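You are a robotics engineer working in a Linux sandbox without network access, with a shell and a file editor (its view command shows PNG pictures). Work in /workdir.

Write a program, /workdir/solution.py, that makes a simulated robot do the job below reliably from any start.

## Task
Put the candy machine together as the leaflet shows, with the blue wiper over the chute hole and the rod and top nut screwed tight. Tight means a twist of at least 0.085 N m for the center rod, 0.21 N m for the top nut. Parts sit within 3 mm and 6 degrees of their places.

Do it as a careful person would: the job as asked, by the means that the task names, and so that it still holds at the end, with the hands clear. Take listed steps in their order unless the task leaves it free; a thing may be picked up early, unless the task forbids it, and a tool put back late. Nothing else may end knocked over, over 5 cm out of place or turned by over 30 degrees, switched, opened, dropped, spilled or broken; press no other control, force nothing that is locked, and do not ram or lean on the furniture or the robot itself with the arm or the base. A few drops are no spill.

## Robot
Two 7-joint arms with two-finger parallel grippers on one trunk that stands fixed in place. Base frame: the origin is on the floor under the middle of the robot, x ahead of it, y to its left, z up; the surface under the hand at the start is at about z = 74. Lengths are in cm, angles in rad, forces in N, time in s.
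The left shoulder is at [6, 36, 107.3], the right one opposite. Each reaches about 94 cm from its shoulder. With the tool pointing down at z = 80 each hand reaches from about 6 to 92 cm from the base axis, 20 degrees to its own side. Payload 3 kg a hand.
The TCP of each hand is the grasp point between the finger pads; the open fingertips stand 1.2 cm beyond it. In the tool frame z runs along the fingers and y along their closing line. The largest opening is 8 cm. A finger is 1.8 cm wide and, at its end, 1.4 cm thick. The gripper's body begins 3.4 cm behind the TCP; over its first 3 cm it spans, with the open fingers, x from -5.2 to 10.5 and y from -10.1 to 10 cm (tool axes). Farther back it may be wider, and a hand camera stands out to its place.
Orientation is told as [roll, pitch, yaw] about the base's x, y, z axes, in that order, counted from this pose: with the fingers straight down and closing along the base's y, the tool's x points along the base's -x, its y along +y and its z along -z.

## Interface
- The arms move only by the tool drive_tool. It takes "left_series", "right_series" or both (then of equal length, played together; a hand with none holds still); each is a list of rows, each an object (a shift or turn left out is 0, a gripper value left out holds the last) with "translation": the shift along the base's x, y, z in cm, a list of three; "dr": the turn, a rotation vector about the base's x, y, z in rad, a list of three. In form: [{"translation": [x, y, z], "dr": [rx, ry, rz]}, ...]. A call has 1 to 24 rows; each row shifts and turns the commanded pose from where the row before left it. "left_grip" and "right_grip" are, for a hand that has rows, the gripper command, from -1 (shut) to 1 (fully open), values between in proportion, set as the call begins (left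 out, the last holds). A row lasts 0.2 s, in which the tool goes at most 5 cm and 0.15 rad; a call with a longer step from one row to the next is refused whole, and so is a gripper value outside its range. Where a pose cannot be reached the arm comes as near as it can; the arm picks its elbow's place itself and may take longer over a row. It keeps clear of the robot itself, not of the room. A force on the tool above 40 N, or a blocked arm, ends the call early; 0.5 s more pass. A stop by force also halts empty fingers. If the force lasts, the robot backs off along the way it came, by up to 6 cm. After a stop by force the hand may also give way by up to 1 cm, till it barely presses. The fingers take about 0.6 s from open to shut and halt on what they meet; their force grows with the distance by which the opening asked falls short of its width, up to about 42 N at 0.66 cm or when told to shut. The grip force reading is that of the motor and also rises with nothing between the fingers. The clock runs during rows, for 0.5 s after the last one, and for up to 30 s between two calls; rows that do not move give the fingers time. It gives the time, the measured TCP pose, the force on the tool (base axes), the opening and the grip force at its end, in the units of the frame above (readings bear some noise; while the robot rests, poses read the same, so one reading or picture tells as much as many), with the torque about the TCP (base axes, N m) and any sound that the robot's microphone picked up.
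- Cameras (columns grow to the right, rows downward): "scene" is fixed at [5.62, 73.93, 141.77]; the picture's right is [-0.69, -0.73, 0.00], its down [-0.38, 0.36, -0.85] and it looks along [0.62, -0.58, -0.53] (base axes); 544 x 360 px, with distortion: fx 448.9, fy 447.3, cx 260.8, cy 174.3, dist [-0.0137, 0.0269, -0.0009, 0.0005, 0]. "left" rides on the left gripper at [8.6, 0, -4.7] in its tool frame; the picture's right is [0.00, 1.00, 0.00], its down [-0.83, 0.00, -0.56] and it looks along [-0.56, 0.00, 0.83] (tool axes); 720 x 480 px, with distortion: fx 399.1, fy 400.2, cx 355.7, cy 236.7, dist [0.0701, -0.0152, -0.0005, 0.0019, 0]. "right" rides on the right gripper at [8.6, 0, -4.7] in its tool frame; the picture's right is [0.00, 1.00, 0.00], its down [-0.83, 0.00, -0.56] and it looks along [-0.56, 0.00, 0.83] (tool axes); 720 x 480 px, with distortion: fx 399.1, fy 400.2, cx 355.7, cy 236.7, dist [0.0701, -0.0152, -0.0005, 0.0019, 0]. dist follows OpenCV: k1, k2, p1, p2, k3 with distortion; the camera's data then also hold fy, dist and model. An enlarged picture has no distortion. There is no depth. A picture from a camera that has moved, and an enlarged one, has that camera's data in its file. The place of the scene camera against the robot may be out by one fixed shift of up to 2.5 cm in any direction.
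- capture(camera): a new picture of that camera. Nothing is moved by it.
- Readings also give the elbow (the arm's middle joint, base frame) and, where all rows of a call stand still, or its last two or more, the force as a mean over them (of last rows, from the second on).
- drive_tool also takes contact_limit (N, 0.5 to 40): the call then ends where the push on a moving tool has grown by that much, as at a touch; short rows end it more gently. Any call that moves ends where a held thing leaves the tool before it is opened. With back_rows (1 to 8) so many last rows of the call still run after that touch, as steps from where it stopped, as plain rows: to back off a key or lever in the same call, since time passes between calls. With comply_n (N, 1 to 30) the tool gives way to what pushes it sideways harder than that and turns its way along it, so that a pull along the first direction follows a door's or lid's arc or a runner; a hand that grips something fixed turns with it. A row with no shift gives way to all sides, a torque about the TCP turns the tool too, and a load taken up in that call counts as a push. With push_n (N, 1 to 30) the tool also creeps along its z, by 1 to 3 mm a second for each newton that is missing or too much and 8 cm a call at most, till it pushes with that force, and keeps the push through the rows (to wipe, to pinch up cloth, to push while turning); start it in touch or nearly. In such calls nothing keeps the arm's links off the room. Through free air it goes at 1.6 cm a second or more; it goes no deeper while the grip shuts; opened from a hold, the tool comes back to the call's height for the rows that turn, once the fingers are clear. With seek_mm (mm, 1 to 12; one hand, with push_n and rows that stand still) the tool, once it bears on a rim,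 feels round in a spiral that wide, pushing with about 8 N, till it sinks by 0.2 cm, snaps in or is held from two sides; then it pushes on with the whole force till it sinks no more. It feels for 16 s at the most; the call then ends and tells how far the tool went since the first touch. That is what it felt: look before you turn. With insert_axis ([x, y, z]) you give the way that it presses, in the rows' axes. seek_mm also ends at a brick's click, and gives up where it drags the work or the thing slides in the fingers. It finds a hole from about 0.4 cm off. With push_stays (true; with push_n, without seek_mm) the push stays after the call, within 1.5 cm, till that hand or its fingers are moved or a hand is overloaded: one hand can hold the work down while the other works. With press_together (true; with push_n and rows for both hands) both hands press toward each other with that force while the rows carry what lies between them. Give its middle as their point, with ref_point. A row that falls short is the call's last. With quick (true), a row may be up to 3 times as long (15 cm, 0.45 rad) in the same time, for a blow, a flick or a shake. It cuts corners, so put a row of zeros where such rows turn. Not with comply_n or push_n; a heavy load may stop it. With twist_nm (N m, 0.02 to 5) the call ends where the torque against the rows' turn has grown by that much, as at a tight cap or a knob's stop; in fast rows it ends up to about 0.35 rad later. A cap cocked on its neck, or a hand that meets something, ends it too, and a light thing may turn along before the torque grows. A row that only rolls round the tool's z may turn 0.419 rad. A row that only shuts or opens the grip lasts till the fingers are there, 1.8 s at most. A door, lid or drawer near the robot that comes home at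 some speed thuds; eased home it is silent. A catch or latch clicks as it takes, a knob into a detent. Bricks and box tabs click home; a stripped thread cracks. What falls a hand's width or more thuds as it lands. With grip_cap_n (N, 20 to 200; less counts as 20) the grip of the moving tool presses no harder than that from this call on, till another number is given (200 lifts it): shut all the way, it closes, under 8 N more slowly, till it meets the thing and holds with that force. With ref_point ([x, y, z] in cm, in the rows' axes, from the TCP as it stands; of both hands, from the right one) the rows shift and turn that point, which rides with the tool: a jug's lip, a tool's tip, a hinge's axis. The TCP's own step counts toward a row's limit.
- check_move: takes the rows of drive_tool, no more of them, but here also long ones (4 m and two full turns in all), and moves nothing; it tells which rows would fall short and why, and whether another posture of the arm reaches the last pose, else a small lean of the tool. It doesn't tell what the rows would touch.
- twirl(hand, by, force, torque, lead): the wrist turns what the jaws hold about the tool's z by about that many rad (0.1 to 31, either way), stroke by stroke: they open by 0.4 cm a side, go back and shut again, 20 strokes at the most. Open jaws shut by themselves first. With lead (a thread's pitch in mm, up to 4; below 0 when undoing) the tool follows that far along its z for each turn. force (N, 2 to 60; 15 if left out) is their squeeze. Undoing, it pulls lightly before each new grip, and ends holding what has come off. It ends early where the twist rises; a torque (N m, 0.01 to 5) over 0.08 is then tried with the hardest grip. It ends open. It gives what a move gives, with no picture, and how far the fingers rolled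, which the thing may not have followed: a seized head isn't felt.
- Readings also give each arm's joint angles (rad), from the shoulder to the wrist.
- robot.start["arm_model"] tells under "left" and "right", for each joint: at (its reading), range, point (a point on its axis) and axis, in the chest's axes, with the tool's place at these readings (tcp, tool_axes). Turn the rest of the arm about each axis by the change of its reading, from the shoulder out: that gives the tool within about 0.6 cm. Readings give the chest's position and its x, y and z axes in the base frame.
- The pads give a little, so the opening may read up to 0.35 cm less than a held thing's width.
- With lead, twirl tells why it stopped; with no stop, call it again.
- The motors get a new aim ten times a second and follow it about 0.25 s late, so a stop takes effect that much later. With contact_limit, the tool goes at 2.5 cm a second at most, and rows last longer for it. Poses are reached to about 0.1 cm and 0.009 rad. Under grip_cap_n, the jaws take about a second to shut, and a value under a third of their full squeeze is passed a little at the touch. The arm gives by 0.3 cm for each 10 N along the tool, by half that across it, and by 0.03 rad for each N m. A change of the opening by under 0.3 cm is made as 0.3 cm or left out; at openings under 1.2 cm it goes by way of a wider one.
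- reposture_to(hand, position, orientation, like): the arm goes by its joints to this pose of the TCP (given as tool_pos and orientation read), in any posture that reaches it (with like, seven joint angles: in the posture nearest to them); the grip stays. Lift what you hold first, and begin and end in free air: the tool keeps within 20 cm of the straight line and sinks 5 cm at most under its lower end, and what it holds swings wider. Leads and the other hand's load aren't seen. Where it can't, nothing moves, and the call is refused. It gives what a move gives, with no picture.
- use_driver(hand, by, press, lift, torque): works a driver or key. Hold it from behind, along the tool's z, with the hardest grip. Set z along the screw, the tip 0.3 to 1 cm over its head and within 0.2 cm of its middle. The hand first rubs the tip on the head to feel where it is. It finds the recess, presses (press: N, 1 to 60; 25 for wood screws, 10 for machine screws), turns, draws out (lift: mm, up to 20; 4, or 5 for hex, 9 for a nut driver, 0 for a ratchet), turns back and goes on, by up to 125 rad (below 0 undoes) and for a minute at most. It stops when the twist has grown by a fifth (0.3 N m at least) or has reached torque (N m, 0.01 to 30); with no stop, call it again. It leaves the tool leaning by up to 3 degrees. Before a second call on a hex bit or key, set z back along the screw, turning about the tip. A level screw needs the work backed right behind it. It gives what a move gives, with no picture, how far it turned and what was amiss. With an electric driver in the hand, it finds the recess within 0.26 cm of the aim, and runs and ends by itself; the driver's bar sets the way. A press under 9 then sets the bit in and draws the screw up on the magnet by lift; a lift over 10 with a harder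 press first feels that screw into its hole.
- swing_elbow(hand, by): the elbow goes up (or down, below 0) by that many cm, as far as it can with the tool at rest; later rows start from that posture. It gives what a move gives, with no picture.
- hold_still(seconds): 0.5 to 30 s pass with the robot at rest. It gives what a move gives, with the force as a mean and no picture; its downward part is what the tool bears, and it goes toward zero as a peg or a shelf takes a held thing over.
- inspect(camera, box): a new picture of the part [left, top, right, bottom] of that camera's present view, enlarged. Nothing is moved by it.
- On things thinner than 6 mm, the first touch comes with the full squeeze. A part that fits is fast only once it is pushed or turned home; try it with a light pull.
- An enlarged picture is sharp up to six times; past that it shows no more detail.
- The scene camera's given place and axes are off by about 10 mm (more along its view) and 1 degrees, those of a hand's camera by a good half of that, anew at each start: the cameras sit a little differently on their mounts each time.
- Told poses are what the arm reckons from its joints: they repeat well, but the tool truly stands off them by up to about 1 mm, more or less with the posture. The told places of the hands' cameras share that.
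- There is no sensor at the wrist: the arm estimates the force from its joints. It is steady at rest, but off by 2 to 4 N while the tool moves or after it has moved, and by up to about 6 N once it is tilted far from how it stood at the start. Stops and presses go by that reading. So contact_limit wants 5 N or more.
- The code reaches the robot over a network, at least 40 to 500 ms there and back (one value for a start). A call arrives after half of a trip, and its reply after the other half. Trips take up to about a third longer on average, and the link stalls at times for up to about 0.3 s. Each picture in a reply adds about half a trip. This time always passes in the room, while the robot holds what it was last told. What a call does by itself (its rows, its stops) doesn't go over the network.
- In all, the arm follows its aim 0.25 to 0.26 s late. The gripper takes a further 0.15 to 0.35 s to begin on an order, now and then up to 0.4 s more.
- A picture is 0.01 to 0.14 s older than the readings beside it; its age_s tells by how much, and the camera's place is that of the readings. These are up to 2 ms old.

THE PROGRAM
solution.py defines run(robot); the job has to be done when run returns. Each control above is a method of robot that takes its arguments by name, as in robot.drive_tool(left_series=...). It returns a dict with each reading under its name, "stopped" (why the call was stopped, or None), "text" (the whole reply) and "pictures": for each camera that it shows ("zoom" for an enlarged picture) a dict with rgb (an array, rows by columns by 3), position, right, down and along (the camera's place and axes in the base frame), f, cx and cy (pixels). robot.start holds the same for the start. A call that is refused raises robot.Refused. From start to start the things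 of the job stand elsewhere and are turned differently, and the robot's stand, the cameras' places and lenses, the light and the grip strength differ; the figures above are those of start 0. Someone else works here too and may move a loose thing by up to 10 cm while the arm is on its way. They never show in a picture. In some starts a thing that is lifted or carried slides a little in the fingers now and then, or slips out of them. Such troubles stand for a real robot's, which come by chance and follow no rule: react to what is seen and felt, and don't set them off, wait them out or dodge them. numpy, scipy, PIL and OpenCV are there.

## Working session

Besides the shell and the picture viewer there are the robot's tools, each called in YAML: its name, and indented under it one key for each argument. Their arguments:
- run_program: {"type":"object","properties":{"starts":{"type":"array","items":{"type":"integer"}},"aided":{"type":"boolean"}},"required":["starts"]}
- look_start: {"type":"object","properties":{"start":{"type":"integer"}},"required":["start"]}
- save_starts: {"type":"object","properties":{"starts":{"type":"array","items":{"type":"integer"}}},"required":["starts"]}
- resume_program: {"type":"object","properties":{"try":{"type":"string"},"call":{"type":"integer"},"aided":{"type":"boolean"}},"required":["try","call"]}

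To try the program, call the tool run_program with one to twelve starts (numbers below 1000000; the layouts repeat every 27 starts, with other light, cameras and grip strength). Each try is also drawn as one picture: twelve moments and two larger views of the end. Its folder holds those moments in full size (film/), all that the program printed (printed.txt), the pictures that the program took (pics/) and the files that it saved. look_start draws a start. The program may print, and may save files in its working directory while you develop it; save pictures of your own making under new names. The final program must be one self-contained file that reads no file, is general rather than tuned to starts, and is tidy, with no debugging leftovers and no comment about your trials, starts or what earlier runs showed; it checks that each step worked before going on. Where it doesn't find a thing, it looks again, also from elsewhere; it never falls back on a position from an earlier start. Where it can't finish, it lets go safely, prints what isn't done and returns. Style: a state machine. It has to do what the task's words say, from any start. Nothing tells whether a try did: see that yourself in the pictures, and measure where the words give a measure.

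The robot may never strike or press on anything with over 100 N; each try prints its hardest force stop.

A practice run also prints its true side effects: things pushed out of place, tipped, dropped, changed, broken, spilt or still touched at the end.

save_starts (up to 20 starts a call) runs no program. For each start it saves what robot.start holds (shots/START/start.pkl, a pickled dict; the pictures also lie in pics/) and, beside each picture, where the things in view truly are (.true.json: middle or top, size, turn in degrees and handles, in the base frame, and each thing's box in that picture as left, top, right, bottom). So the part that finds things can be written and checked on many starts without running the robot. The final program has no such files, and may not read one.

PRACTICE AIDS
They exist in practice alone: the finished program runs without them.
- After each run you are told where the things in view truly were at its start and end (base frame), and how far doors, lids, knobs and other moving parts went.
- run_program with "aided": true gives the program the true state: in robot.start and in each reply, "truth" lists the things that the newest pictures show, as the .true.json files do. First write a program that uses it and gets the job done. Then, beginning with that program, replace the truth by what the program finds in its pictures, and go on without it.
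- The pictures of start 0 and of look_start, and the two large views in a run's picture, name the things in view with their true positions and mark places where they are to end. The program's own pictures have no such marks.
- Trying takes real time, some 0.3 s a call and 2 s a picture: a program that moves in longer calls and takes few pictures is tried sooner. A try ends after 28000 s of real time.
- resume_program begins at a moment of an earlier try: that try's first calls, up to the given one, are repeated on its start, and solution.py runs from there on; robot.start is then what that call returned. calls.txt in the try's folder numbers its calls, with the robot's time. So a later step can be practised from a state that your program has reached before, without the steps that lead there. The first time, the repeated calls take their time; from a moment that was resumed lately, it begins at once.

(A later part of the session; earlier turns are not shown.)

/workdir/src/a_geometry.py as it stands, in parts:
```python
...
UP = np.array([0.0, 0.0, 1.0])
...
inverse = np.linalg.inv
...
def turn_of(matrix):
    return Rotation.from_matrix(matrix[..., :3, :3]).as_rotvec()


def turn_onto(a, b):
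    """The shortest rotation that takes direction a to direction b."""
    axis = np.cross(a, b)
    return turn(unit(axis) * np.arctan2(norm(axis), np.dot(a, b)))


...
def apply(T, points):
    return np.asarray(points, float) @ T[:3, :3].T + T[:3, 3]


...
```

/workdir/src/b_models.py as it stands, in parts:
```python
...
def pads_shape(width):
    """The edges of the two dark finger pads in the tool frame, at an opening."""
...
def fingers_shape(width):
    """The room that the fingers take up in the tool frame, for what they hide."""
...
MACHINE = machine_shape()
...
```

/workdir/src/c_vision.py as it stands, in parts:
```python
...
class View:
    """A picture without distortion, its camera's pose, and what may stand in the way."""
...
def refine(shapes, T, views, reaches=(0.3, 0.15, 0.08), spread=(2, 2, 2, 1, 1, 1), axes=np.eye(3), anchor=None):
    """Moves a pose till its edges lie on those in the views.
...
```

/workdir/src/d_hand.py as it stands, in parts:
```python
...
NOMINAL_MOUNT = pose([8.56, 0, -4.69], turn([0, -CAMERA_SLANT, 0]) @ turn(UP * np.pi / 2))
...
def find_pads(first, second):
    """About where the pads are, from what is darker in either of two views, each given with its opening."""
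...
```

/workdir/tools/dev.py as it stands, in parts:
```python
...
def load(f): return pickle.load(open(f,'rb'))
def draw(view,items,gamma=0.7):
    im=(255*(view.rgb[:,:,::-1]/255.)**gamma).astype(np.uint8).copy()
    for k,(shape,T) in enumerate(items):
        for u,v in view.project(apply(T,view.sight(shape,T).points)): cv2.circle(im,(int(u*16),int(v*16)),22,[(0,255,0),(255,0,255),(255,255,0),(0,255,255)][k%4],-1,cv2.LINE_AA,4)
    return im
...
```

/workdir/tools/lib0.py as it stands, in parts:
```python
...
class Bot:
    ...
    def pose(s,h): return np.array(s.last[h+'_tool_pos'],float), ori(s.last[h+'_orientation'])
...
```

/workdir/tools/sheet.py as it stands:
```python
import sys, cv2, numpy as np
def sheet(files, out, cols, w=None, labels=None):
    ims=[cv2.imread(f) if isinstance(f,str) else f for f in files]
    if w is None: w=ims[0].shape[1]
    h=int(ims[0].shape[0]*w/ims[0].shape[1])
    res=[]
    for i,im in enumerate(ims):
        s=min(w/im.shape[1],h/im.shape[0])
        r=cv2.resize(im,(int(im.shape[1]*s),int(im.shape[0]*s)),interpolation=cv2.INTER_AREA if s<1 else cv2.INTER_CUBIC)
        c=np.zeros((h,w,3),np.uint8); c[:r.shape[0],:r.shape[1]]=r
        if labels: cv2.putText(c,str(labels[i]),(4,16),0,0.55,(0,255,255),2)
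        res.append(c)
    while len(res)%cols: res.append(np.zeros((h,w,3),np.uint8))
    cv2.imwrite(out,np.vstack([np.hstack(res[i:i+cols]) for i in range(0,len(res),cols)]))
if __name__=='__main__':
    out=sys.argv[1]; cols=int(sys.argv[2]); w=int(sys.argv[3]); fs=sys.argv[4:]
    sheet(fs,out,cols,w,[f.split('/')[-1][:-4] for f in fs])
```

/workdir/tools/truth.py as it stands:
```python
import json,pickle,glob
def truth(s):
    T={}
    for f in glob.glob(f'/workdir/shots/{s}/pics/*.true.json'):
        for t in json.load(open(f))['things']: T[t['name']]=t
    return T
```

```bash
cd /workdir; cat src/d_hand.py
```

```text
# ---------------------------------------------------------------- the hands

DOWN = np.diag([-1.0, 1.0, -1.0])
CAMERA_SLANT = rad(34.25)
NOMINAL_MOUNT = pose([8.56, 0, -4.69], turn([0, -CAMERA_SLANT, 0]) @ turn(UP * np.pi / 2))
PICTURE = np.array([720, 480])
WIDEST = 8.0
UPPER_ARM, FOREARM, FOREARM_KINK = 32.65, 39.27, rad(12.1)
WRIST_BACK, WRIST_ASIDE, WRIST_RANGE = 20.7, 8.8, rad(162)
ELBOW_ROOM = 3.5
HOME_REACH = 53.0


def tool_pose(position, yaw=0.0, pitch=0.0):
    """The fingers point down; pitch leans the wrist away from the camera's side."""
    return pose(position, turn(UP * yaw) @ turn([0, pitch, 0]) @ DOWN)


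def lean_and_yaw(T):
    """A tool's orientation as a turn about the upright, then a lean about a level axis."""
    lean = turn_onto(-UP, T[:3, 2])
    return turn_of(lean), bearing(-(lean.T @ T[:3, 0]))


def find_pads(first, second):
    """About where the pads are, from what is darker in either of two views, each given with its opening."""
    shifts = np.random.default_rng(0).normal(size=(6000, 1, 3)) * [0.7, 0.7, 1.1] @ NOMINAL_MOUNT[:3, :3].T
    face = np.array([(0.88, y, z) for y in (0.15, 0.5, 0.85) for z in np.arange(-0.4, 1, 0.15)])
    beside = np.r_[face[:10] + [0, 0.95, 0], [(0.72, y, z) for y in (0.1, 0.3, 0.5, 0.7, 0.9) for z in (1.25, 1.45)]]
    for jitter in (0.2, 0.1, 0.05, 0.0):
        scores = 0.0
        for (width, view), (_, other), side in ((*pair, side) for pair in ((first, second), (second, first)) for side in (-1, 1)):
            darker = np.clip((other.blurred(1)[0] - view.blurred(1)[0]).mean(-1) / 0.4, 0, 1)
            for points, sign in ((face, 1), (beside, -1)):
                pixels = view.project((points + [0, width / 2, 0]) * [1, side, 1] + shifts).astype(np.float32)
                scores += sign * cv2.remap(darker - 0.5 * (sign > 0) * view.filled, pixels, None, cv2.INTER_LINEAR).sum(1)
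        best = shifts[np.argsort(-scores)[:30]]
        shifts = np.repeat(best, 60, 0) + jitter * np.random.default_rng(0).normal(size=(1800, 1, 3))
    return pose(best[0, 0])


class Trouble(Exception):
    """A step did not work out."""


class NoWay(Trouble):
    """No way leads to a place; nothing has been disturbed."""


class Hand:
    """One arm with its gripper and its camera. load is the part it holds, at pose hold in the tool frame."""

    def __init__(self, robot, side):
        self.robot, self.side = robot, side
        start = robot.start
        self.chest, self.model = start['chest position'], start['arm_model'][side]
        self.shoulder = np.add(self.chest, self.model['point'][0])
        self.outward = 1 if side == 'left' else -1
        self.middle_yaw = -self.outward * rad(45)
        self.mount = NOMINAL_MOUNT
        self.load = self.hold = self.clasped = None
        self.lens = {key: start['pictures'][side][key] for key in ('f', 'cx', 'cy')}
        self.note(start)
        self.pose = self.measured

    def note(self, reply):
        side = self.side
        rotation = Rotation.from_euler('xyz', reply[side + '_orientation']).as_matrix()
        self.measured = pose(reply[side + '_tool_pos'], rotation @ DOWN)
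        self.width = reply[side + '_width']
        self.force = np.array(reply[side + '_force'])
        self.torque = np.array(reply[side + '_wrist_torque'])
        self.joints = np.array(reply[side + '_joint angles'])
        self.elbow = np.array(reply[side + '_elbow'])
        self.reply = reply
        return reply

    def take(self, part, place):
        self.load, self.hold, self.clasped = part, inverse(self.measured) @ place, self.width
        part.pose, part.placed = None, False

    def release(self):
        part, self.load = self.load, None
        part.pose = self.held_pose()
        return part

    def held_pose(self):
        return self.measured @ self.hold

    def tool_for(self, place):
        return place @ inverse(self.hold)

    def points(self):
        """Points of the hand and its load in the tool frame."""
        return np.concatenate([HAND_BODY, finger_points(self.width)] + ([apply(self.hold, self.load.points())] if self.load else []))

    def own_move(self, control, **options):
        """Runs a control that chooses the tool's way by itself."""
        reply = self.note(getattr(self.robot, control)(hand=self.side, **options))
        self.pose = self.measured
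        return reply

    def rows(self, path):
        """The rows for a path, in the steps that the robot resolves, and the pose at which they end."""
        rows, at = [], self.pose
        for T in path:
            shift, vector = np.round((T - at)[:3, 3], 2), np.round(turn_of(T @ inverse(at)), 4)
            rows.append({'translation': shift.tolist(), 'dr': vector.tolist()})
            at = pose(at[:3, 3] + shift, turn(vector) @ at[:3, :3])
        return rows, at

    def drive(self, path, **options):
        """Goes through the poses, a row each. Tells why it was stopped, if it was."""
        for first in range(0, len(path), 24):
            rows, end = self.rows(path[first:first + 24])
            reply = self.note(self.robot.drive_tool(**{self.side + '_series': rows}, **options))
            short = norm((self.measured - end)[:3, 3]) > 0.7 or norm(turn_of(self.measured @ inverse(end))) > 0.05
            stopped = reply['stopped'] or short and 'it fell short'
            self.pose = self.measured if stopped else end
            if self.load and self.width < self.clasped - 0.5:
                raise Trouble(f'the {self.release().name} slipped out of the fingers')
            if stopped:
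                return stopped
        return None

    def posture(self, poses):
        """With the elbow up: reach to spare, the wrist's bend, and its turn from the middle of its range."""
        z = poses[..., :3, 2]
        flange = poses[..., :3, 3] - WRIST_BACK * z - self.shoulder
        forearm = unit(flange)
        for _ in range(3):
            ahead = forearm + 0.35 * unit(flange)
            outward = unit(ahead - dot(ahead, z)[..., None] * z)
            wrist = flange - WRIST_ASIDE * outward
            reach = norm(wrist, axis=-1)
            cosine = (FOREARM ** 2 + reach ** 2 - UPPER_ARM ** 2) / (2 * FOREARM * reach)
            dip = np.arccos(np.clip(cosine, -1, 1)) - np.arcsin(wrist[..., 2] / reach) + FOREARM_KINK
            forearm = np.cos(dip)[..., None] * unit(wrist * [1, 1, 0]) - np.sin(dip)[..., None] * UP
        bend = np.arctan2(dot(forearm, outward), dot(forearm, z))
        yaw = np.arctan2(dot(outward, -poses[..., :3, 1]), dot(outward, -poses[..., :3, 0]))
        return UPPER_ARM + FOREARM - reach, bend, wrap(yaw - self.middle_yaw)

    def ease(self, poses):
        """How far inside the arm's limits the poses lie, in about cm."""
        spare, bend, yaw = self.posture(poses)
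        return np.min([spare, 1.6 + 4 * bend, 12 * (WRIST_RANGE - abs(yaw))], 0)

    def way(self, start, end, step=4.0, turn_step=0.13):
        """Poses on a straight line, turning the way round that the wrist allows."""
        (lean0, yaw0), (lean1, yaw1) = lean_and_yaw(start), lean_and_yaw(end)
        swing = wrap(bearing(end[:3, 3] - self.shoulder) - bearing(start[:3, 3] - self.shoulder))
        yaw = self.posture(end)[2] - self.posture(start)[2] + swing
        yaw += wrap(yaw1 - yaw0 - yaw)
        shift = end[:3, 3] - start[:3, 3]
        count = int(np.ceil(max(norm(shift) / step, np.hypot(abs(yaw), 1.3 * norm(lean1 - lean0)) / turn_step, 0.5)))
        return [pose(start[:3, 3] + share * shift,
                     turn(lean0 + share * (lean1 - lean0)) @ turn(UP * (yaw0 + share * yaw)) @ DOWN)
                for share in np.arange(1, count + 1) / count]

    def move(self, target, step=4.0, **options):
        return self.drive(self.way(self.pose, target, step), **options)

    def shift(self, by, step=4.0, **options):
        return self.move(pose(by) @ self.pose, step, **options)

    def glide(self, target, point, **options):
        """Goes to a target in ever shorter legs, making up for how far friction holds a point of the tool aside."""
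        approach = unit(target[:3, 3] - self.pose[:3, 3])
        distance = norm(target[:3, 3] - self.pose[:3, 3])
        offset = np.zeros(3)
        for left, step in ((1.5, 0.5), (0.8, 0.25), (0.35, 0.15), (0.0, 0.12)):
            if left < distance:
                aim = shifted(target, -left * approach)
                stopped = self.move(shifted(aim, offset), step, **options)
                if stopped:
                    return stopped
                offset += 0.8 * (apply(aim, point) - apply(self.measured, point)) * [1, 1, 0]
        return None

    def back_off(self, distance, **options):
        return self.move(self.pose @ lift(-distance), 1.0, **options)

    def feel_in(self):
        """Presses lightly down and feels round for the way in."""
        self.drive([self.pose] * 2, push_n=8, seek_mm=3, insert_axis=[0, 0, -1])
        self.pose = self.measured

    def set_width(self, width, **options):
        command = float(np.clip(2 * width / WIDEST - 1, -1, 1))
        self.drive([self.pose], **{self.side + '_grip': command}, **options)

    def rest(self, seconds=0.5):
        self.note(self.robot.hold_still(seconds=seconds))

    def picture(self, box=None):
        if box is None:
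            return self.robot.capture(camera=self.side)['pictures'][self.side]
        return self.robot.inspect(camera=self.side, box=[int(edge) for edge in box])['pictures']['zoom']

    def box_round(self, point, size):
        """The part of the picture that shows about size cm round a point of the tool frame."""
        x, y, z = apply(inverse(self.mount), point)
        f = self.lens['f'] / max(z, 1.0)
        half = np.clip(f * size / 2, 40, 240) * PICTURE / PICTURE[1]
        centre = np.clip([self.lens['cx'] + f * x, self.lens['cy'] + f * y], half, PICTURE - half)
        return np.r_[centre - half, centre + half]

    def look(self, point=None, size=None, screens=()):
        """A view of everything, or an enlarged one of about size cm round a point."""
        self.rest()
        box = None if point is None else self.box_round(apply(inverse(self.measured), point), size)
        return View(self.picture(box), self.measured @ self.mount, [(fingers_shape(self.width), self.measured), *screens])

    def can_follow(self, corners):
        """Asks the robot whether the tool can go through these poses."""
        path = [T for a, b in itertools.pairwise([self.pose, *corners]) for T in self.way(a, b, 20, 0.5)]
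        return 'fall short' not in self.robot.check_move(**{self.side + '_series': self.rows(path[:24])[0]})['text']

    def follow(self, corners):
        """Goes by way of the corners, and halts to put the elbow up wherever that is about to stick out."""
        path, least = [], 0
        for a, b in itertools.pairwise([self.pose, *corners]):
            if not np.allclose(a, b):
                path += self.way(a, b) + [b]
        while path:
            count = max(least, [*self.elbow_sticks_out(path), True].index(True))
            stopped = self.drive(path[:count])
            path, least = path[count:], 2
            if stopped:
                return stopped
            if path:
                self.raise_elbow()
        return None

    def links(self, joints):
        """The places and axes of the arm's joints, and the TCP, at these angles."""
        T, places, axes = pose(self.chest), [], []
        for place, axis, angle in zip(np.array(self.model['point']), unit(np.array(self.model['axis'])), joints - self.model['at']):
            places.append(apply(T, place))
            axes.append(T[:3, :3] @ axis)
            T = T @ pose(place, turn(axis * angle)) @ pose(-place)
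        return np.array(places), np.array(axes), apply(T, self.model['tcp'])

    def elbow_sticks_out(self, path):
        """For each pose of a path, whether the elbow will stand out sideways, where the room is not known.

        The arm follows its tool with the least motion of its joints, so the elbow drifts.
        """
        joints = self.joints
        places, axes, tcp = self.links(joints)
        for a, b in itertools.pairwise([self.pose, *path]):
            jacobian = np.c_[np.cross(axes, tcp - places), 100 * axes].T
            joints = joints + np.linalg.pinv(jacobian, 0.01) @ np.r_[(b - a)[:3, 3], 100 * turn_of(b @ inverse(a))]
            places, axes, tcp = self.links(joints)
            elbow, wrist = self.outward * (places[3:5] - self.shoulder)[:, 1]
            yield bool(elbow > max(ELBOW_ROOM, wrist / 2 + 1))

    def raise_elbow(self):
        self.own_move('swing_elbow', by=20)

    def elbow_swing(self):
        """The angle by which the elbow is off its highest place."""
        axis = unit(apply(self.measured, -WRIST_BACK * UP) - self.shoulder)
        return abs(np.arcsin(unit(np.cross(axis, self.elbow - self.shoulder)) @ UP))

    def finger_views(self, width, boxes):
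        """Views in the tool frame with the fingers at an opening, each with the opening as measured."""
        self.set_width(width)
        self.rest()
        return [(self.width, View(self.picture(box), NOMINAL_MOUNT)) for box in boxes]

    def calibrate(self):
        """Finds how the camera sits on the hand from the finger pads in its pictures; tells whether they showed."""
        rough = find_pads(*self.finger_views(WIDEST, [None]), *self.finger_views(1.2, [None]))
        self.mount, seen = inverse(rough) @ NOMINAL_MOUNT, []
        for width, middles, size in ((1.2, [0], 3.4), (4, [0], 4.8), (WIDEST, [-4.4, 4.4], 3.4)):
            seen += self.finger_views(width, [self.box_round([0.5, y, 0], size) for y in middles])
        fit = refine([pads_shape(width) for width, _ in seen], rough, [view for _, view in seen],
                     (0.25, 0.15, 0.1, 0.06, 0.04, 0.02, 0.02), (2, 2, 2, 0.02, 0.02, 0.02))
        self.mount = inverse(fit.pose) @ NOMINAL_MOUNT
        return fit.support
```

```bash
cd /workdir; cat src/h_crew.py src/i_work.py
```

```text
# ---------------------------------------------------------------- moving and looking about

TABLE_GUESS = 74.0
PLAINEST = ('globe', 'lid', 'dish', 'wheel', 'wiper', 'gear', 'rod', 'nut')


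class Crew:
    """Both hands in the room: takes them from place to place and lets them look."""

    def __init__(self, robot):
        self.robot = robot
        self.hands = [Hand(robot, 'left'), Hand(robot, 'right')]
        self.room = Room()
        self.overview = []

    def other(self, hand):
        return self.hands[hand is self.hands[0]]

    def empty_first(self):
        return sorted(self.hands, key=lambda hand: hand.load is not None)

    def home(self, hand, yaw=rad(25)):
        return tool_pose(hand.shoulder + [HOME_REACH, -2 * hand.outward, 8], -hand.outward * yaw, 0.1)

    def park(self, hand):
        if norm((hand.pose - self.home(hand))[:3, 3]) > 1 and not self.go(hand, self.home(hand)):
            raise NoWay(f'no way leads the {hand.side} hand home')

    def go(self, hand, target):
        """Takes a hand to a pose by a free way; tells whether there was one."""
        corners = [target] if self.room.machine is None else plan_route(hand, self.room.with_hand(self.other(hand)), target)
        if corners is None or not hand.can_follow(corners):
            return False
        stopped = hand.follow(corners)
        if stopped:
            raise Trouble(f'the {hand.side} hand was stopped on its way: {stopped}')
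        if hand.elbow_swing() > rad(20) and hand.posture(target)[1] > 0.5:
            hand.raise_elbow()
            hand.move(target)
        return True

    def go_to_best(self, options):
        """Goes to the first of the planned tool poses that can be reached, with the other hand out of the way."""
        for option in options[:12]:
            self.park(self.other(option.hand))
            if self.go(option.hand, option.tool):
                return option
        raise NoWay('no way leads to the next place')

    def face(self, point, distance, slant, unlike=(), part=None):
        """Brings a camera to look at a point, and gives its hand."""
        return self.go_to_best(plan_views(self.hands, self.room, point, distance, slant, unlike, part)).hand

    def look_at_machine(self, hand, point, size):
        """An enlarged view round a point of the machine's frame, with the parts and the load that may hide it."""
        load = [(hand.load.shape, hand.held_pose())] if hand.load else []
        return hand.look(apply(self.room.machine, point), size, self.room.screens()[1:] + load)

    def put_machine(self, T):
        self.room.put_machine(levelled(T))
        if not self.overview:
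            self.room.put_table(T)

    def find_machine(self):
        """Looks for the base where it last stood, then all round."""
        known = self.room.machine
        if known is not None and self.measure_machine(known):
            return
        for yaw, hand in itertools.product(rad([25, -15, 60, -50]), self.hands):
            if self.go(hand, self.home(hand, yaw)):
                if any(self.measure_machine(guess) for guess in machine_guesses(hand.look(), TABLE_GUESS)):
                    return
        raise Trouble('the base is nowhere to be seen')

    def measure_machine(self, guess):
        """Looks closely at what may be the base; tells whether it was."""
        room, known = self.room, self.room.machine
        if known is None:
            self.put_machine(guess)
        hand = self.face(apply(guess, [2, 0, 6]), 42, rad(30))
        places = machine_guesses(hand.look(), TABLE_GUESS)
        places += [pose(place[:3, 3], guess[:3, :3]) for place in places]
        fits, views = [], []
        for place in [*places, guess] if known is None else [guess, *places]:
            self.put_machine(place)
            views.append(self.look_at_machine(hand, [2, 0, 6], 24))
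            fits.append(search(MACHINE, place, views[-1:], (2, 2, 2 if known is None else 0.3, 0.02, 0.02, 0.2), 8000, grain=1.5))
            if fits[-1].support > 0.55:
                break
        fit, view = max(zip(fits, views), key=lambda pair: pair[0].support)
        if fit.support > 0.35:
            self.put_machine(fit.pose)
            hand = self.face(apply(fit.pose, [2, 0, 7]), 34 if room.part('rod').placed else 24, rad(30), [view.eye])
            fit = refine(MACHINE, room.machine, [view, self.look_at_machine(hand, [2, 0, 7], 20)], (0.5, 0.3, 0.15, 0.08),
                         (2, 2, 2, 0.002, 0.002, 0.2))
        if fit.support > 0.42:
            self.put_machine(fit.pose)
        elif known is None:
            room.machine = None
        else:
            self.put_machine(known)
        return fit.support > 0.42

    def wide_view(self, point, unlike=()):
        return self.face(point, 38, rad(20), unlike).look(screens=self.room.screens()[:1])

    def sweep(self, sides=(38, 15, -15, -38), ahead=3.0):
        """Wide views of the table at these places beside the machine."""
        return [self.wide_view(apply(self.room.frame, [ahead, side, 0])) for side in sides]

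    def survey(self):
        """Finds the leaflet, the table's bounds and, as far as they show, the parts."""
        room = self.room
        views = self.sweep()
        fit = search(leaflet_shape(), room.frame @ pose([-10.5, 0, 0]), views, (2, 15, 0.1, 0.002, 0.002, 0.1), 8000,
                     grain=2.5, axes=room.frame[:3, :3])
        if fit.support > 0.45:
            room.put_leaflet(levelled(shifted(fit.pose, (room.table - fit.pose[2, 3]) * UP)), LEAFLET_HALF + 0.3)
        room.bounds = table_bounds(room, views)
        self.overview = views
        self.find_parts(room.parts, views)
        if room.part('rod').pose is not None:
            room.extras = [drum(room.part('rod').pose, 0.4, 0, 1.5)]

    def close_views(self, part, point, margin=3.5):
        """Enlarged views of a place from two sides."""
        views = []
        for _ in range(2):
            hand = self.face(point, 22 + part.size(), rad(30), [view.eye for view in views], part)
            views.append(hand.look(point, part.size() + margin, self.room.screens(part)))
        return views

    def find_near(self, part, sighting, fallen):
        """Looks closely at a sighting; tells whether it was the part."""
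        middle = np.minimum(sighting.point, [np.inf, np.inf, self.room.table + BOARD_Z + part.shape.middle[2]])
        try:
            views = self.close_views(part, middle, 3.5 + np.ptp(sighting.patch.marks, 0)[2])
        except NoWay:
            return False
        return part.note(recognise(self.room, part, sighting, views, fallen))

    def find_part(self, part, wide_views, fallen=False):
        found = sightings(self.room, wide_views, part, part.patch)
        if fallen and part.lying:
            found = sorted(found + sightings(self.room, wide_views, part, part.lying), key=lambda each: -each.score)
        return any(self.find_near(part, sighting, fallen) for sighting in found)

    def find_parts(self, parts, wide_views, fallen=False):
        """Looks for parts, the plainest first, and gives those that were not found."""
        return [part for part in sorted(parts, key=lambda part: PLAINEST.index(part.name))
                if not self.find_part(part, wide_views, fallen)]

    def find_at_seat(self, part):
        middle = apply(self.room.machine @ part.seat, part.shape.middle + 1.5 * UP)
        return part.note(recognise_at_seat(self.room, part, self.close_views(part, middle, 7)))

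    def views_round(self, point):
        first = self.wide_view(point)
        return [first, self.wide_view(point, [first.eye])]

    def find_again(self, part):
        """Looks for a part where it was, then round there, then all over the table, then from other places.

        Other parts that are seen to have left their places are looked for along with it.
        """
        room, missing = self.room, [part]
        rounds = [self.sweep, lambda: self.sweep((-45, -25, 0, 25, 45), -12)]
        if part.pose is not None:
            if norm((part.pose - room.machine @ part.seat)[:2, 3]) < 9 and self.find_at_seat(part):
                return
            last = Sighting(0.0, part.mark(), part.patch)
            rounds.insert(0, lambda: self.views_round(last.point * [1, 1, 0] + room.table * UP))
        for number, look_round in enumerate(rounds):
            views = look_round()
            strayed = [other for other in room.parts if other is not part and has_strayed(room, views, other)]
            for other in strayed:
                other.pose = None
            missing = self.find_parts(missing + strayed, views, fallen=True)
            if number == 0 and part in missing and part.pose is not None and self.find_near(part, last, fallen=True):
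                missing.remove(part)
            if not missing:
                return
        if part in missing:
            raise Trouble(f'the {part.name} is nowhere to be seen')


# ---------------------------------------------------------------- handling the parts

TOUCH = 7.0
TWIST_DOUBT = 0.05
TWIST_SPARE = 0.15
SPARE_TRAVEL = 0.3


class Worker(Crew):
    """Picks parts up, fits them and screws them down."""

    def reach_round(self, part, grasps):
        """Brings open fingers round a part by the best grasp that can be reached, and gives that grasp."""
        if not grasps:
            raise Trouble(f'no grasp suits the {part.name}')
        for hand in self.hands:
            if any(grasp.hand is hand for grasp in grasps[:12]):
                hand.set_width(opening_for(part.grip_now()))
        grasp = self.go_to_best([grasp._replace(tool=backed_off(grasp.tool)) for grasp in grasps])
        hand, tool = grasp.hand, backed_off(grasp.tool, -STANDOFF)
        view = hand.look(part.middle(), part.size() + 2, self.room.screens(part))
        fit = refine(part.shape, part.pose, [view], spread=(0.1, 0.1, 0.05, 0.02, 0.02, 0.05))
        if fit.support < 0.5:
            raise Trouble(f'the {part.name} is no longer where it was')
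        tool[:3, 3] = apply(fit.pose @ inverse(part.pose), tool[:3, 3])
        part.pose = fit.pose
        if hand.glide(tool, np.zeros(3), contact_limit=TOUCH) and norm((hand.measured - tool)[:3, 3]) > 0.5:
            raise Trouble(f'the hand touched something on its way to the {part.name}')
        return grasp

    def clasp(self, hand, part, grip):
        hand.set_width(0, grip_cap_n=grip.force)
        if abs(hand.width - grip.width + 0.1) > 0.4:
            raise Trouble(f'the fingers missed the {part.name}')

    def pick(self, part, grasps):
        hand = self.reach_round(part, grasps).hand
        self.clasp(hand, part, part.grip_now())
        hand.take(part, part.pose)
        self.lift_clear(hand)
        self.sight_load(hand)
        return hand

    def lift_clear(self, hand):
        """Lifts the load off the table, or off the post if it is round that."""
        part = hand.load
        if self.room.over_well(hand.held_pose()):
            hand.shift(max(self.room.table + part.stops[0] - hand.held_pose()[2, 3], 0) * UP, 0.5, contact_limit=15)
        else:
            hand.shift((2.5 if part.name == 'rod' else 1.5) * UP, 0.3, contact_limit=15)
            ends = np.array([shifted(backed_off(hand.pose, 3), UP), shifted(hand.pose, 4 * UP)])
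            margins = np.minimum(self.room.clearance(ends, hand.points()), hand.ease(ends)).clip(max=1.5)
            hand.move(ends[margins.argmax()], 1.0)

    def sight_load(self, hand):
        """Finds how the part sits in the fingers, and tells how far it has slid; only a clear picture counts for that."""
        part, held, axes = hand.load, hand.held_pose(), hand.measured[:3, :3]
        views = [hand.look(apply(held, part.shape.middle), part.size() + 1.5, self.room.screens())]
        fit = refine(part.shape, held, views, (0.12, 0.08, 0.05), (0.1, 0.04, 0.1, 0.005, 0.01, 0.015), axes)
        fit = unless_better(fit, search(part.shape, held, views, (0.4, 0.04, 0.4, 0.02, 0.15, 0.05), 1500, grain=0.5, axes=axes))
        if fit.support < 0.7:
            fit = unless_better(fit, search(part.shape, held, views, (1.2, 0.2, 1.2, 0.3, 0.5, 0.2), 12000, grain=0.7, axes=axes))
        if fit.support < 0.45:
            raise Trouble(f'the {part.name} is not in the fingers as it should be')
        hand.hold = inverse(hand.measured) @ fit.pose
        return norm(apply(fit.pose, part.points()) - apply(held, part.points()), axis=1).max()

    def sight_machine(self, hand, part):
        """Measures the machine anew round a part's close fit from where the hand is, so that the camera's errors cancel."""
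        room = self.room
        views = [self.look_at_machine(hand, [2, 0, 7], 20),
                 self.look_at_machine(hand, [part.seat[0, 3], 0, part.gate - 0.7], 2 * part.shape.radius + 3)]
        shapes = [MACHINE, FITTED_ROD if part.gate > POST_Z else MACHINE]
        rough = search(MACHINE, room.machine, views[:1], (1.5, 1.5, 0.05, 0.002, 0.002, 0.15), 4000)
        fit = unless_better(*(refine(shapes, T, views, (0.3, 0.15, 0.08, 0.05), (0.3, 0.3, 0.1, 0.002, 0.002, 0.02))
                              for T in (room.machine, rough.pose)))
        if fit.support < 0.4:
            raise Trouble('the base is no longer where it was')
        room.put_machine(levelled(fit.pose, part.gate))

    def tool_over(self, hand, seat, height):
        """The tool's pose with its load at a height over a seat; beside the post it comes in along the fingers."""
        part = hand.load
        upright = height if part.on_post() else min(height, part.gate + 0.3)
        tool = hand.tool_for(self.room.machine @ lift(upright - seat[2, 3]) @ seat)
        return backed_off(tool, (height - upright) / max(-tool[2, 2], 0.5))

    def carry(self, hand):
        """Takes the load over its seat, and gives the seat as turned for that."""
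        return self.go_to_best([seating._replace(tool=self.tool_over(hand, seating.detail, hand.load.stops[0]))
                                for seating in plan_seatings(hand, self.room)]).detail

    def aim(self, hand, seat, height):
        """Holds the load at a height over its seat and measures both."""
        if hand.move(self.tool_over(hand, seat, height), 0.5, contact_limit=TOUCH):
            raise Trouble(f'the {hand.load.name} touched something over its seat')
        self.sight_load(hand)
        self.sight_machine(hand, hand.load)

    def lower(self, hand, seat):
        """Lowers the load into its seat, or onto its thread; tells whether it got there."""
        part = hand.load
        end = seat[2, 3] + (part.thread.length if part.thread else 0)

        def gap():
            return hand.held_pose()[2, 3] - self.room.table - end

        stopped = hand.glide(self.tool_over(hand, seat, part.gate + 0.3), hand.hold[:3, 3], contact_limit=TOUCH)
        if stopped and gap() > part.gate - end + 0.4:
            return False
        stopped = stopped or hand.shift(-min(0.7, gap() - 0.1) * UP, 0.1, contact_limit=TOUCH)
        for _ in range(3):
            if not stopped and gap() > 0.4:
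                stopped = hand.shift(-(gap() - 0.2) * UP, 0.3, contact_limit=TOUCH)
            if not stopped:
                hand.shift(-(gap() + 0.6) * UP, 0.05, contact_limit=TOUCH)
            slid = gap() > 0.2 and self.sight_load(hand) > 0.25
            before = gap()
            if before < 0.2 or slid:
                break
            hand.feel_in()
            stopped = None
            if gap() > before - 0.15:
                break
        return gap() < 0.2

    def let_go(self, hand):
        hand.release()
        hand.set_width(min(hand.width + RELEASE, WIDEST))
        hand.back_off(STANDOFF)

    def pass_over(self, giver, meetings):
        """Hands a load that is held from below to the other hand, and gives that hand."""
        taker, part = self.other(giver), giver.load
        taker.set_width(opening_for(part.grip))
        self.park(giver)
        meeting = self.go_to_best(meetings)
        planned = meeting.tool @ giver.hold
        self.sight_load(giver)
        tool = giver.held_pose() @ inverse(planned) @ meeting.detail
        if not self.go(taker, backed_off(tool)) or taker.glide(tool, np.zeros(3), contact_limit=TOUCH):
            raise Trouble(f'the {taker.side} hand did not get round the {part.name}')
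        self.clasp(taker, part, part.grip)
        place = giver.held_pose()
        self.let_go(giver)
        taker.take(part, place)
        self.sight_load(taker)
        return taker

    def set_down(self, hand):
        """Puts the load on a free spot of the table."""
        part = hand.load
        rests = plan_rests(hand, self.room, plain_spots(self.room, self.overview, part.shape.radius + 1.5))
        self.go_to_best([rest._replace(tool=shifted(rest.tool, 3 * UP)) for rest in rests])
        hand.shift(-2.6 * UP, 0.4, contact_limit=TOUCH) or hand.shift(-2.2 * UP, 0.1, contact_limit=TOUCH)
        self.let_go(hand)

    def stroke(self, hand, part, path, squeeze, **options):
        """Grips a part, turns it along a path and lets go. Gives the twist that letting go took off the wrist."""
        self.clasp(hand, part, part.grip._replace(force=squeeze))
        hand.drive(path[1:], **options)
        wound, held = hand.torque[2], hand.width > part.grip.width - 0.5
        hand.set_width(part.grip.width + 1.0)
        if not held or norm((hand.measured - path[0])[:3, 3]) > 0.4:
            raise Trouble(f'the {part.name} has moved between the fingers')
        return wound - hand.torque[2]

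    def screw(self, part):
        """Turns a part down its thread stroke by stroke, and gives the hand.

        Near the seat, short strokes try the twist that it bears. The pads slip before
        the thread strips or the base turns, so the squeeze grows only as it has to.
        """
        plan = self.reach_round(part, plan_strokes(self.hands, self.room, part))
        hand, start, thread = plan.hand, plan.hand.pose, part.thread
        angles = STROKE_STEP * np.arange(plan.detail + 1)
        level = np.array([pose(start[:3, 3], turn(-angle * UP) @ start[:3, :3]) for angle in angles])
        travel = np.clip(self.room.seat_error(part)[1], 0, thread.length)
        lead, turned, squeeze, twists = THREAD_PITCH / (2 * np.pi), 0.0, thread.squeeze, []
        while not part.tight and turned * lead < travel + SPARE_TRAVEL:
            sunk = np.minimum((turned + angles) * lead, travel)
            self.stroke(hand, part, shifted(level, -sunk[:, None] * UP), squeeze, twist_nm=thread.twist + TWIST_SPARE)
            steps = norm(turn_of(level @ inverse(hand.pose)), axis=1).argmin()
            path = shifted(level, -sunk[steps] * UP)
            hand.drive(path[steps::-1])
            turned += max(angles[steps], 1.5)
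            if turned * lead > travel - 0.05 or steps < plan.detail:
                twists = sorted(twists + [self.stroke(hand, part, path[k:k + 2], squeeze) for k in range(4)])
                hand.drive(path[3::-1])
                seated = twists[-2] > 2.3 * TWIST_DOUBT
                part.tight = seated and twists[-1] > thread.twist + TWIST_DOUBT
                squeeze += 5 if seated else 1.5
        hand.back_off(STANDOFF)
        part.pose = shifted(part.pose, -travel * UP)
        return hand

    def sight_seated(self, hand, part):
        """Measures where a part has ended in the machine."""
        self.sight_machine(hand, part)
        views = [hand.look(part.middle(), part.size() + 2, self.room.screens(part))]
        fit = unless_better(refine(part.shape, part.pose, views, spread=(0.2, 0.2, 0.3, 0.05, 0.05, 0.1)),
                            search(part.shape, part.pose, views, (0.3, 0.3, 0.6, 0.05, 0.05, 0.1), grain=0.6), 0.03)
        if fit.support < 0.45:
            raise Trouble(f'the {part.name} is not seen in its seat')
        part.pose = fit.pose

    def withdraw(self, hand):
        """Takes a hand away from whatever it was at, with its load if it still has one."""
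        hand.pose = hand.measured
        if any(hand.elbow_sticks_out([hand.pose])):
            hand.raise_elbow()
        if hand.load:
            hand.set_width(0)
            self.lift_clear(hand)
        elif (self.room.machine is not None
              and self.room.with_hand(self.other(hand)).clearance(hand.pose[None], hand.points())[0] < AMPLE):
            hand.set_width(min(hand.width + 1.5, WIDEST))
            hand.back_off(STANDOFF, contact_limit=2 * TOUCH)
```

```bash
cd /workdir; cat src/j_job.py; cat tools/dev.py | head -70
```

```text
# ---------------------------------------------------------------- the job

TRIES = 6


class State(Enum):
    PREPARE = auto()
    SURVEY = auto()
    CHOOSE = auto()
    LOCATE = auto()
    FIND = auto()
    BRING_OUT = auto()
    PASS_OVER = auto()
    SET_DOWN = auto()
    PICK = auto()
    FIT = auto()
    SCREW = auto()
    CHECK = auto()
    RECOVER = auto()
    FINISH = auto()
    END = auto()


class Job:
    """The state machine. Each state is a method that does one step, checks it and gives the next state."""

    def __init__(self, robot):
        self.robot = robot
        self.worker = Worker(robot)
        self.room = self.worker.room
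        self.part = self.hand = None
        self.failures = Counter()

    def run(self, state=State.PREPARE):
        while state is not State.END:
            try:
                state = getattr(self, state.name.lower())()
            except (Trouble, self.robot.Refused) as trouble:
                print(f'{state.name.lower()}: {trouble}')
                self.failures[self.part] += 1
                state = State.RECOVER if self.failures[self.part] <= TRIES else State.FINISH

    def prepare(self):
        worker = self.worker
        for hand in worker.hands:
            hand.move(shifted(hand.pose, max(worker.home(hand)[2, 3] - 2 - hand.pose[2, 3], 0) * UP))
            hand.move(worker.home(hand))
            if hand.calibrate() < 0.5:
                raise Trouble(f'the {hand.side} camera does not show its fingers')
        return State.SURVEY

    def survey(self):
        self.worker.find_machine()
        self.worker.survey()
        return State.CHOOSE

    def shut_in(self, part):
        """Whether no grasp will suit a part when its turn comes."""
        return (part.pose is not None and self.failures[part] < 2
                and not plan_grasps(self.worker.hands, self.room.before(part), part))

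    def can_fit(self):
        """Whether the part that is held can go to its seat as it is."""
        return self.room.due(self.part) and bool(plan_seatings(self.hand, self.room))

    def choose(self):
        waiting = [part for part in self.room.parts if not part.done()]
        if not waiting:
            return State.FINISH
        part = self.part = waiting[0]
        if part.pose is None:
            return State.FIND
        if part.placed:
            return State.SCREW
        if part.name == 'globe':
            for later in filter(self.shut_in, waiting[1:]):
                self.part = later
                return State.BRING_OUT
        return State.PICK

    def locate(self):
        self.worker.find_machine()
        return State.FIND

    def find(self):
        self.worker.find_again(self.part)
        self.room.judge(self.part)
        return State.CHOOSE

    def bring_out(self):
        """Gets a part out of a place or a pose from which it cannot go straight to its seat."""
        worker, part = self.worker, self.part
        from_below = part.grip_now() is part.under
        self.hand = worker.pick(part, plan_any_grasps(worker.hands, self.room, part))
        return State.PASS_OVER if from_below else State.SET_DOWN

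    def pass_over(self):
        meetings = plan_meetings(self.hand, self.worker.other(self.hand), self.room)
        if meetings:
            self.hand = self.worker.pass_over(self.hand, meetings)
        return State.FIT if self.can_fit() else State.SET_DOWN

    def set_down(self):
        self.worker.set_down(self.hand)
        return State.LOCATE

    def pick(self):
        grasps = plan_grasps(self.worker.hands, self.room, self.part)
        if not grasps:
            return State.BRING_OUT
        self.hand = self.worker.pick(self.part, grasps)
        return State.FIT

    def fit(self):
        worker, hand, part = self.worker, self.hand, self.part
        seat = worker.carry(hand)
        for height in part.stops:
            worker.aim(hand, seat, height)
        if not worker.lower(hand, seat):
            raise Trouble(f'the {part.name} does not go down into its seat')
        worker.let_go(hand)
        return State.CHECK

    def screw(self):
        self.hand = self.worker.screw(self.part)
        if not self.part.tight:
            raise Trouble(f'the {self.part.name} does not get tight')
        return State.CHECK

    def check(self):
        part, tight = self.part, self.part.tight
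        self.worker.sight_seated(self.hand, part)
        self.room.judge(part)
        if not part.placed or tight and not part.tight:
            aside, above, angle = self.room.seat_error(part)
            raise Trouble(f'the {part.name} is {aside:.2f} cm beside its seat, {above:.2f} cm above it '
                          f'and {np.degrees(angle):.0f} degrees off')
        return State.CHOOSE

    def recover(self):
        """Backs off and takes up the step anew. A load gets one more try, and is then put down."""
        worker, part = self.worker, self.part
        for hand in worker.empty_first():
            worker.withdraw(hand)
        if part is None:
            return State.SURVEY if all(hand.mount is not NOMINAL_MOUNT for hand in worker.hands) else State.PREPARE
        self.hand = next((hand for hand in worker.hands if hand.load), None)
        if self.hand:
            if self.failures[part] % 2 == 0:
                return State.SET_DOWN
            return State.FIT if self.can_fit() else State.PASS_OVER if self.hand.hold[2, 2] > -0.3 else State.SET_DOWN
        part.placed = False
        if part.pose is not None:
            self.room.let_fall(part)
        return State.LOCATE

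    def finish(self):
        """Puts down what is still held, takes the hands away and tells what is not done."""
        worker = self.worker
        for step in (worker.withdraw, lambda hand: hand.load and worker.set_down(hand), worker.park):
            for hand in worker.empty_first():
                try:
                    step(hand)
                except (Trouble, self.robot.Refused) as trouble:
                    print(f'finish: {trouble}')
        for part in self.room.parts:
            if not part.done():
                print(f'not done: the {part.name} is not {"screwed tight" if part.placed else "in its place"}')
        return State.END


def run(robot):
    Job(robot).run()
import glob, pickle, sys, time
sys.path.insert(0,'/workdir/tools')
for _f in sorted(glob.glob('/workdir/src/*.py')): exec(compile(open(_f).read(),_f,'exec'))
from sheet import sheet
np.set_printoptions(precision=3,suppress=True,linewidth=200)
def load(f): return pickle.load(open(f,'rb'))
def draw(view,items,gamma=0.7):
    im=(255*(view.rgb[:,:,::-1]/255.)**gamma).astype(np.uint8).copy()
    for k,(shape,T) in enumerate(items):
        for u,v in view.project(apply(T,view.sight(shape,T).points)): cv2.circle(im,(int(u*16),int(v*16)),22,[(0,255,0),(255,0,255),(255,255,0),(0,255,255)][k%4],-1,cv2.LINE_AA,4)
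    return im
def shapefit(make,p0,groups,reaches=(0.3,0.15,0.08,0.05,0.04),fixed=(),slack=(0.1,0.002),poseprior=(1,1,1,1,1,1),verbose=True):
    """groups: list of [T, [views], (extra args)]; each view gets its own small slack"""
    names=[k for k in p0 if k not in fixed]; p=dict(p0)
    Ts=[g[0].copy() for g in groups]; V=[(gi,v) for gi,g in enumerate(groups) for v in g[1]]
    D=[np.zeros(6) for _ in V]
    from scipy.spatial import cKDTree
    for reach in reaches:
        mk=lambda q,v:(make(q,v.width) if hasattr(v,'width') and make.__code__.co_argcount>1 else make(q))
        M=[]; cache={}
        for vi,(gi,v) in enumerate(V):
            key=getattr(v,'width',0) if make.__code__.co_argcount>1 else 0
            if key not in cache: cache[key]=(mk(p,v),[mk({**p,k:p[k]+1e-4},v) for k in names])
            sh,ds=cache[key]
            T=nudged(Ts[gi],D[vi],sh.middle); s=v.sight(sh,T)
            if not len(s.points): continue
            eye=apply(inverse(T),v.eye); allp=sh.edges(eye)[0]; idx=cKDTree(allp).query(s.points)[1]
            dP=[]
            for d in ds:
                q=d.edges(eye)[0]
                dP.append((q[idx]-allp[idx])/1e-4 if len(q)==len(allp) else (q[cKDTree(q).query(s.points)[1]]-s.points)/1e-4*0)
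            W=apply(T,s.points); px,n=picture_normals(v,W,s.tangents@T[:3,:3].T)
            span=max(3,reach*v.scale(apply(T,sh.middle))); off,st=v.edges_near(px,n,span)
            sl=np.stack([((v.project(W+1e-3*d)-px)*n).sum(1) for d in np.eye(3)],1)/1e-3
            Jp=np.c_[sl,np.cross(W-apply(T,sh.middle),sl)]
            J=np.zeros((len(W),len(names)+6*len(Ts)+6*len(V)))
            for i in range(len(names)): J[:,i]=(dP[i]@T[:3,:3].T*sl).sum(1)
            o=len(names); J[:,o+6*gi:o+6*gi+6]=Jp; o+=6*len(Ts); J[:,o+6*vi:o+6*vi+6]=Jp
            M.append((J,off,st,span))
        x=np.zeros(M[0][0].shape[1])
        pr=np.r_[np.full(len(names),1/0.3),np.tile(1/np.array(poseprior,float),len(Ts)),np.tile(np.r_[[1/slack[0]]*3,[1/slack[1]]*3]*3,len(V))]
        x0=np.r_[np.zeros(len(x)-6*len(V)),-np.concatenate(D)]
        for w in (0.7,0.5,0.35,0.25,0.18,0.18):
            A=[np.diag(pr)];b=[pr*x0]
            for J,off,st,span in M:
                g=off-(J@x)[:,None]; ww=st/(1+(g/(w*span))**2)**2; k=np.arange(len(g)),ww.argmax(1); ww=np.sqrt(ww[k])/(w*span)
                A.append(J*ww[:,None]); b.append(off[k]*ww)
            A=np.concatenate(A); x=np.linalg.lstsq(A,np.concatenate(b),rcond=None)[0]
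        for i,k in enumerate(names): p[k]+=x[i]
        o=len(names)
        for gi in range(len(Ts)): Ts[gi]=nudged(Ts[gi],x[o+6*gi:o+6*gi+6],sh.middle)
        o+=6*len(Ts)
        for vi in range(len(V)): D[vi]=D[vi]+x[o+6*vi:o+6*vi+6]
    sd=np.sqrt(np.diag(np.linalg.inv(A.T@A)))
    if verbose: print(' '.join(f'{k}={p[k]:.3f}({sd[i]:.3f})' for i,k in enumerate(names)))
    return p,Ts,[(v,mk(p,v),nudged(Ts[gi],D[vi],sh.middle)) for vi,(gi,v) in enumerate(V)],np.array(D)
MOUNT0=NOMINAL_MOUNT
from truth import truth
NAMES=dict(gear='drive gear',wheel='portion wheel',wiper='wiper',rod='center rod',globe='globe',lid='globe lid',nut='top nut',dish='catch dish')
class FakeRobot:
    def __init__(s,n): s.start=load(f'/workdir/shots/{n}/start.pkl')
def true_room(n):
    T=truth(n); room=Room()
    b=T.get('candy machine base',dict(centre=[70.8,5.2,80.5],yaw=-90)); yaw=rad(b['yaw']-90)
    room.machine=pose(np.r_[b['centre'][:2],74]-3.2*heading(yaw))@spin(yaw)
    room.frame=room.machine
    L=T.get('candy machine leaflet'); y=apply(inverse(room.machine),L['centre'])[1] if L else 0; room.bounds=(-31,22,-55,65)
    room.put_leaflet(room.machine@pose([-10.9,y,0]),21.3 if L else 24)
    for p in room.parts:
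        t=T[NAMES[p.name]]; p.pose=pose(np.array(t['centre'])-p.shape.middle)@spin(rad(t['yaw']))
```

```bash
cd /workdir; sed -n 70,120p tools/dev.py | cut -c1-260; cat > /tmp/an30.py <<'E'
from dev import *
import re
ims=[]
for n in (5006,5007,5012,5032,5022,82):
    d=f'/workdir/runs/030_start{n}'
    P=load(d+'/cal.pkl'); T,M=load(d+'/mach.pkl')
    dec=lambda p:dict(p,rgb=cv2.imdecode(p['rgb'],1))
    tr=None
    for side in ('left','right'):
        Q=[p for p in P if p[0]==side][:6]
        V=[(w,View(dec(p),NOMINAL_MOUNT)) for _,w,b,p,m in Q]
        rough=find_pads(V[0],V[1]); seen=V[2:]
        fit = refine([pads_shape(width) for width, _ in seen], rough, [view for _, view in seen],(0.25, 0.15, 0.1, 0.06, 0.04, 0.02, 0.02), (2, 2, 2, 0.02, 0.02, 0.02))
        mount=inverse(fit.pose)@NOMINAL_MOUNT
        ims+= [draw(v,[(pads_shape(w),fit.pose)]) for w,v in seen[:1]+seen[2:3]]
        for s,w,b,p,m in M:
            if s!=side: continue
            v=View(dec(p),m@mount,[(fingers_shape(w),m)])
            f=refine(MACHINE,T,[v],(0.5,0.3,0.15,0.08,0.05),(2,2,2,.05,.05,.1))
            e=turn_of(turn_onto(f.pose[:3,2],UP))@m[:3,:3]
            g=refine(MACHINE,T,[v],(0.5,0.3,0.15,0.08,0.05),(2,2,2,.002,.002,.1))
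            print(n,side,'cal',round(fit.support,2),mount[:3,3].round(2),'rot',(1000*turn_of(fit.pose)).round(0),'| s',round(f.support,2),'e(tool xyz) mrad',(1000*e).round(1),'pos top',apply(f.pose,[0,0,10]).round(2), 'levelled',apply(g.pose,[0,0,10]).round(2),round(g.support,2))
sheet(ims,'/tmp/cal30.png',cols=6,w=330) if 'cols' in sheet.__code__.co_varnames else print(sheet.__code__.co_varnames)
E
tools/py /tmp/an30.py
```

```text
        t=T[NAMES[p.name]]; p.pose=pose(np.array(t['centre'])-p.shape.middle)@spin(rad(t['yaw']))
        if p.name=='wiper': p.pose=p.pose@spin(-np.pi/2)@pose([-1.55,0,0])
    return room
def sview(f):
    d=load(f); v=View(d,d['camera'],[(fingers_shape(d['width']),d['tool']),(MACHINE,d['machine'])]); v.d=d
    v.filled=cv2.morphologyEx((v.rgb.sum(-1)>0).astype(np.float32),cv2.MORPH_CLOSE,np.ones((5,5),np.uint8)); return v
def vload(run,n):
    d=load(f'{run}/v{n:03d}.pkl'); d['rgb']=cv2.imdecode(d['png'],1); room=Room(); sh={p.name:p.shape for p in room.parts}; sh['machine']=MACHINE
    v=View(d,d['camera'],[(fingers_shape(d['width']),d['tool'])]+[(sh[k],T) for k,T in d['screens']]); v.d=d
    if d['wide']: v.filled=cv2.morphologyEx((v.rgb.sum(-1)>0).astype(np.float32),cv2.MORPH_CLOSE,np.ones((5,5),np.uint8))
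    return v
def show(T): return f"{T[:3,3].round(3)} lean {np.degrees(lean_of(T)):.1f}@{np.degrees(bearing(T[:3,2])):.0f} yaw {np.degrees(bearing(T[:3,0])):.1f}"
def state_crew(f,n):
    """offline Worker from a saved state; n = layout for the start's data"""
    S=load(f); c=Worker(FakeRobot(n)); room=c.room
    for k,h in enumerate(c.hands): h.mount=S['mounts'][k]; h.shoulder=S['shoulder'][k]; h.pose=h.measured=c.home(h)
    room.machine=S['machine']; room.frame=S.get('frame',S['machine']); room.bounds=S['bounds']
    room.leaflet=[block(T,*np.c_[-half,half].ravel()) for T,half in S['leaflet']]
    for p in room.parts: p.pose,p.placed,p.seat=S['parts'][p.name]
    for h,(name,hold) in zip(c.hands,S.get('loads',[(None,None)]*2)): h.load=name and room.part(name); h.hold=hold
    return c
def job_at(f):
    """offline Job from a state file of the new common.py"""
    import os, types
    src=open('/workdir/exp/common.py').read(); g=globals()
    if '_rich' not in g:
        for name in ('_vload','_rich','_objs'):
            import re
            m=re.search(r'^def %s\(.*?(?=^\S)'%name,src,re.S|re.M); exec(m.group(0),g)
    d=os.path.dirname(f); S=load(f); R=types.SimpleNamespace(start=load(d+'/start.state'),Refused=KeyError); job=Job(R)
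    def find(n): return load(next(x for x in [d+f'/v{n:03d}.pkl']+sorted(glob.glob(f'/workdir/runs/*_{d.split("_")[-1]}/v{n:03d}.pkl'))[::-1] if os.path.exists(x)))
    views={n:find(n) for n in S['views']}
    for o,dd in zip(_objs(job),S['objs']): vars(o).update({k:_rich(v,job,views) for k,v in dd.items()})
    return job
5006 left cal 0.93 [ 8.51  0.24 -3.04] rot [-10.  -4.   4.] | s 0.7 e(tool xyz) mrad [ 1.6 -3.9  0.1] pos top [73.87 10.17 84.02] levelled [73.86 10.16 83.98] 0.71
5006 right cal 0.89 [ 8.49  0.46 -4.93] rot [-12.  -2.  -6.] | s 0.72 e(tool xyz) mrad [-0.5 -0.7  0. ] pos top [74.08 10.15 83.99] levelled [74.08 10.15 83.99] 0.72
5007 left cal 0.95 [ 8.86 -0.02 -3.59] rot [-0.  2. -4.] | s 0.72 e(tool xyz) mrad [ 1.8 -7.6  0.1] pos top [73.99 10.25 84.11] levelled [73.99 10.24 84.08] 0.73
5007 right cal 0.95 [ 8.29 -0.06 -3.87] rot [ 6.  7. 12.] | s 0.73 e(tool xyz) mrad [ 2.7 -5.4 -0.3] pos top [73.93 10.15 84.06] levelled [73.93 10.16 84.05] 0.73
5012 left cal 0.91 [ 8.44  0.15 -4.77] rot [5. 0. 3.] | s 0.74 e(tool xyz) mrad [-0.  -4.7  0. ] pos top [73.93  5.32 83.95] levelled [73.93  5.31 83.94] 0.73
5012 right cal 0.95 [ 8.92  0.17 -3.68] rot [ 1.  3. -6.] | s 0.75 e(tool xyz) mrad [-0.7  2.  -0.1] pos top [74.02  5.21 84.01] levelled [74.02  5.21 84.02] 0.75
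5032 left cal 0.95 [ 8.15  0.4  -3.18] rot [ 4.  1. -5.] | s 0.61 e(tool xyz) mrad [ 6.6 -1.7  0.5] pos top [73.89 10.05 84.02] levelled [73.9  10.04 84.  ] 0.61
5032 right cal 0.92 [ 8.5  -0.46 -5.09] rot [-5. 10. 17.] | s 0.74 e(tool xyz) mrad [ 0.3 -4.8  0. ] pos top [73.98 10.18 84.06] levelled [73.98 10.18 84.05] 0.74
5022 left cal 0.95 [ 8.    0.01 -3.47] rot [-6. -0.  4.] | s 0.67 e(tool xyz) mrad [-5.3 -1.7 -0.4] pos top [73.97 10.3  83.91] levelled [73.97 10.3  83.91] 0.67
5022 right cal 0.96 [ 8.6   0.52 -4.04] rot [-2.  3.  3.] | s 0.7 e(tool xyz) mrad [ 1.4 -3.2 -0.2] pos top [74.02 10.19 84.01] levelled [74.03 10.2  83.99] 0.69
82 left cal 0.96 [ 8.06  0.14 -3.69] rot [ -1. -10.   7.] | s 0.7 e(tool xyz) mrad [-2.1  0.1  0.6] pos top [ 63.05 -41.61  83.97] levelled [ 63.05 -41.61  83.97] 0.69
82 right cal 0.94 [ 8.38 -0.09 -5.16] rot [9. 5. 4.] | s 0.66 e(tool xyz) mrad [3.3 2.  0.2] pos top [ 63.06 -41.55  83.93] levelled [ 63.06 -41.55  83.93] 0.66
```

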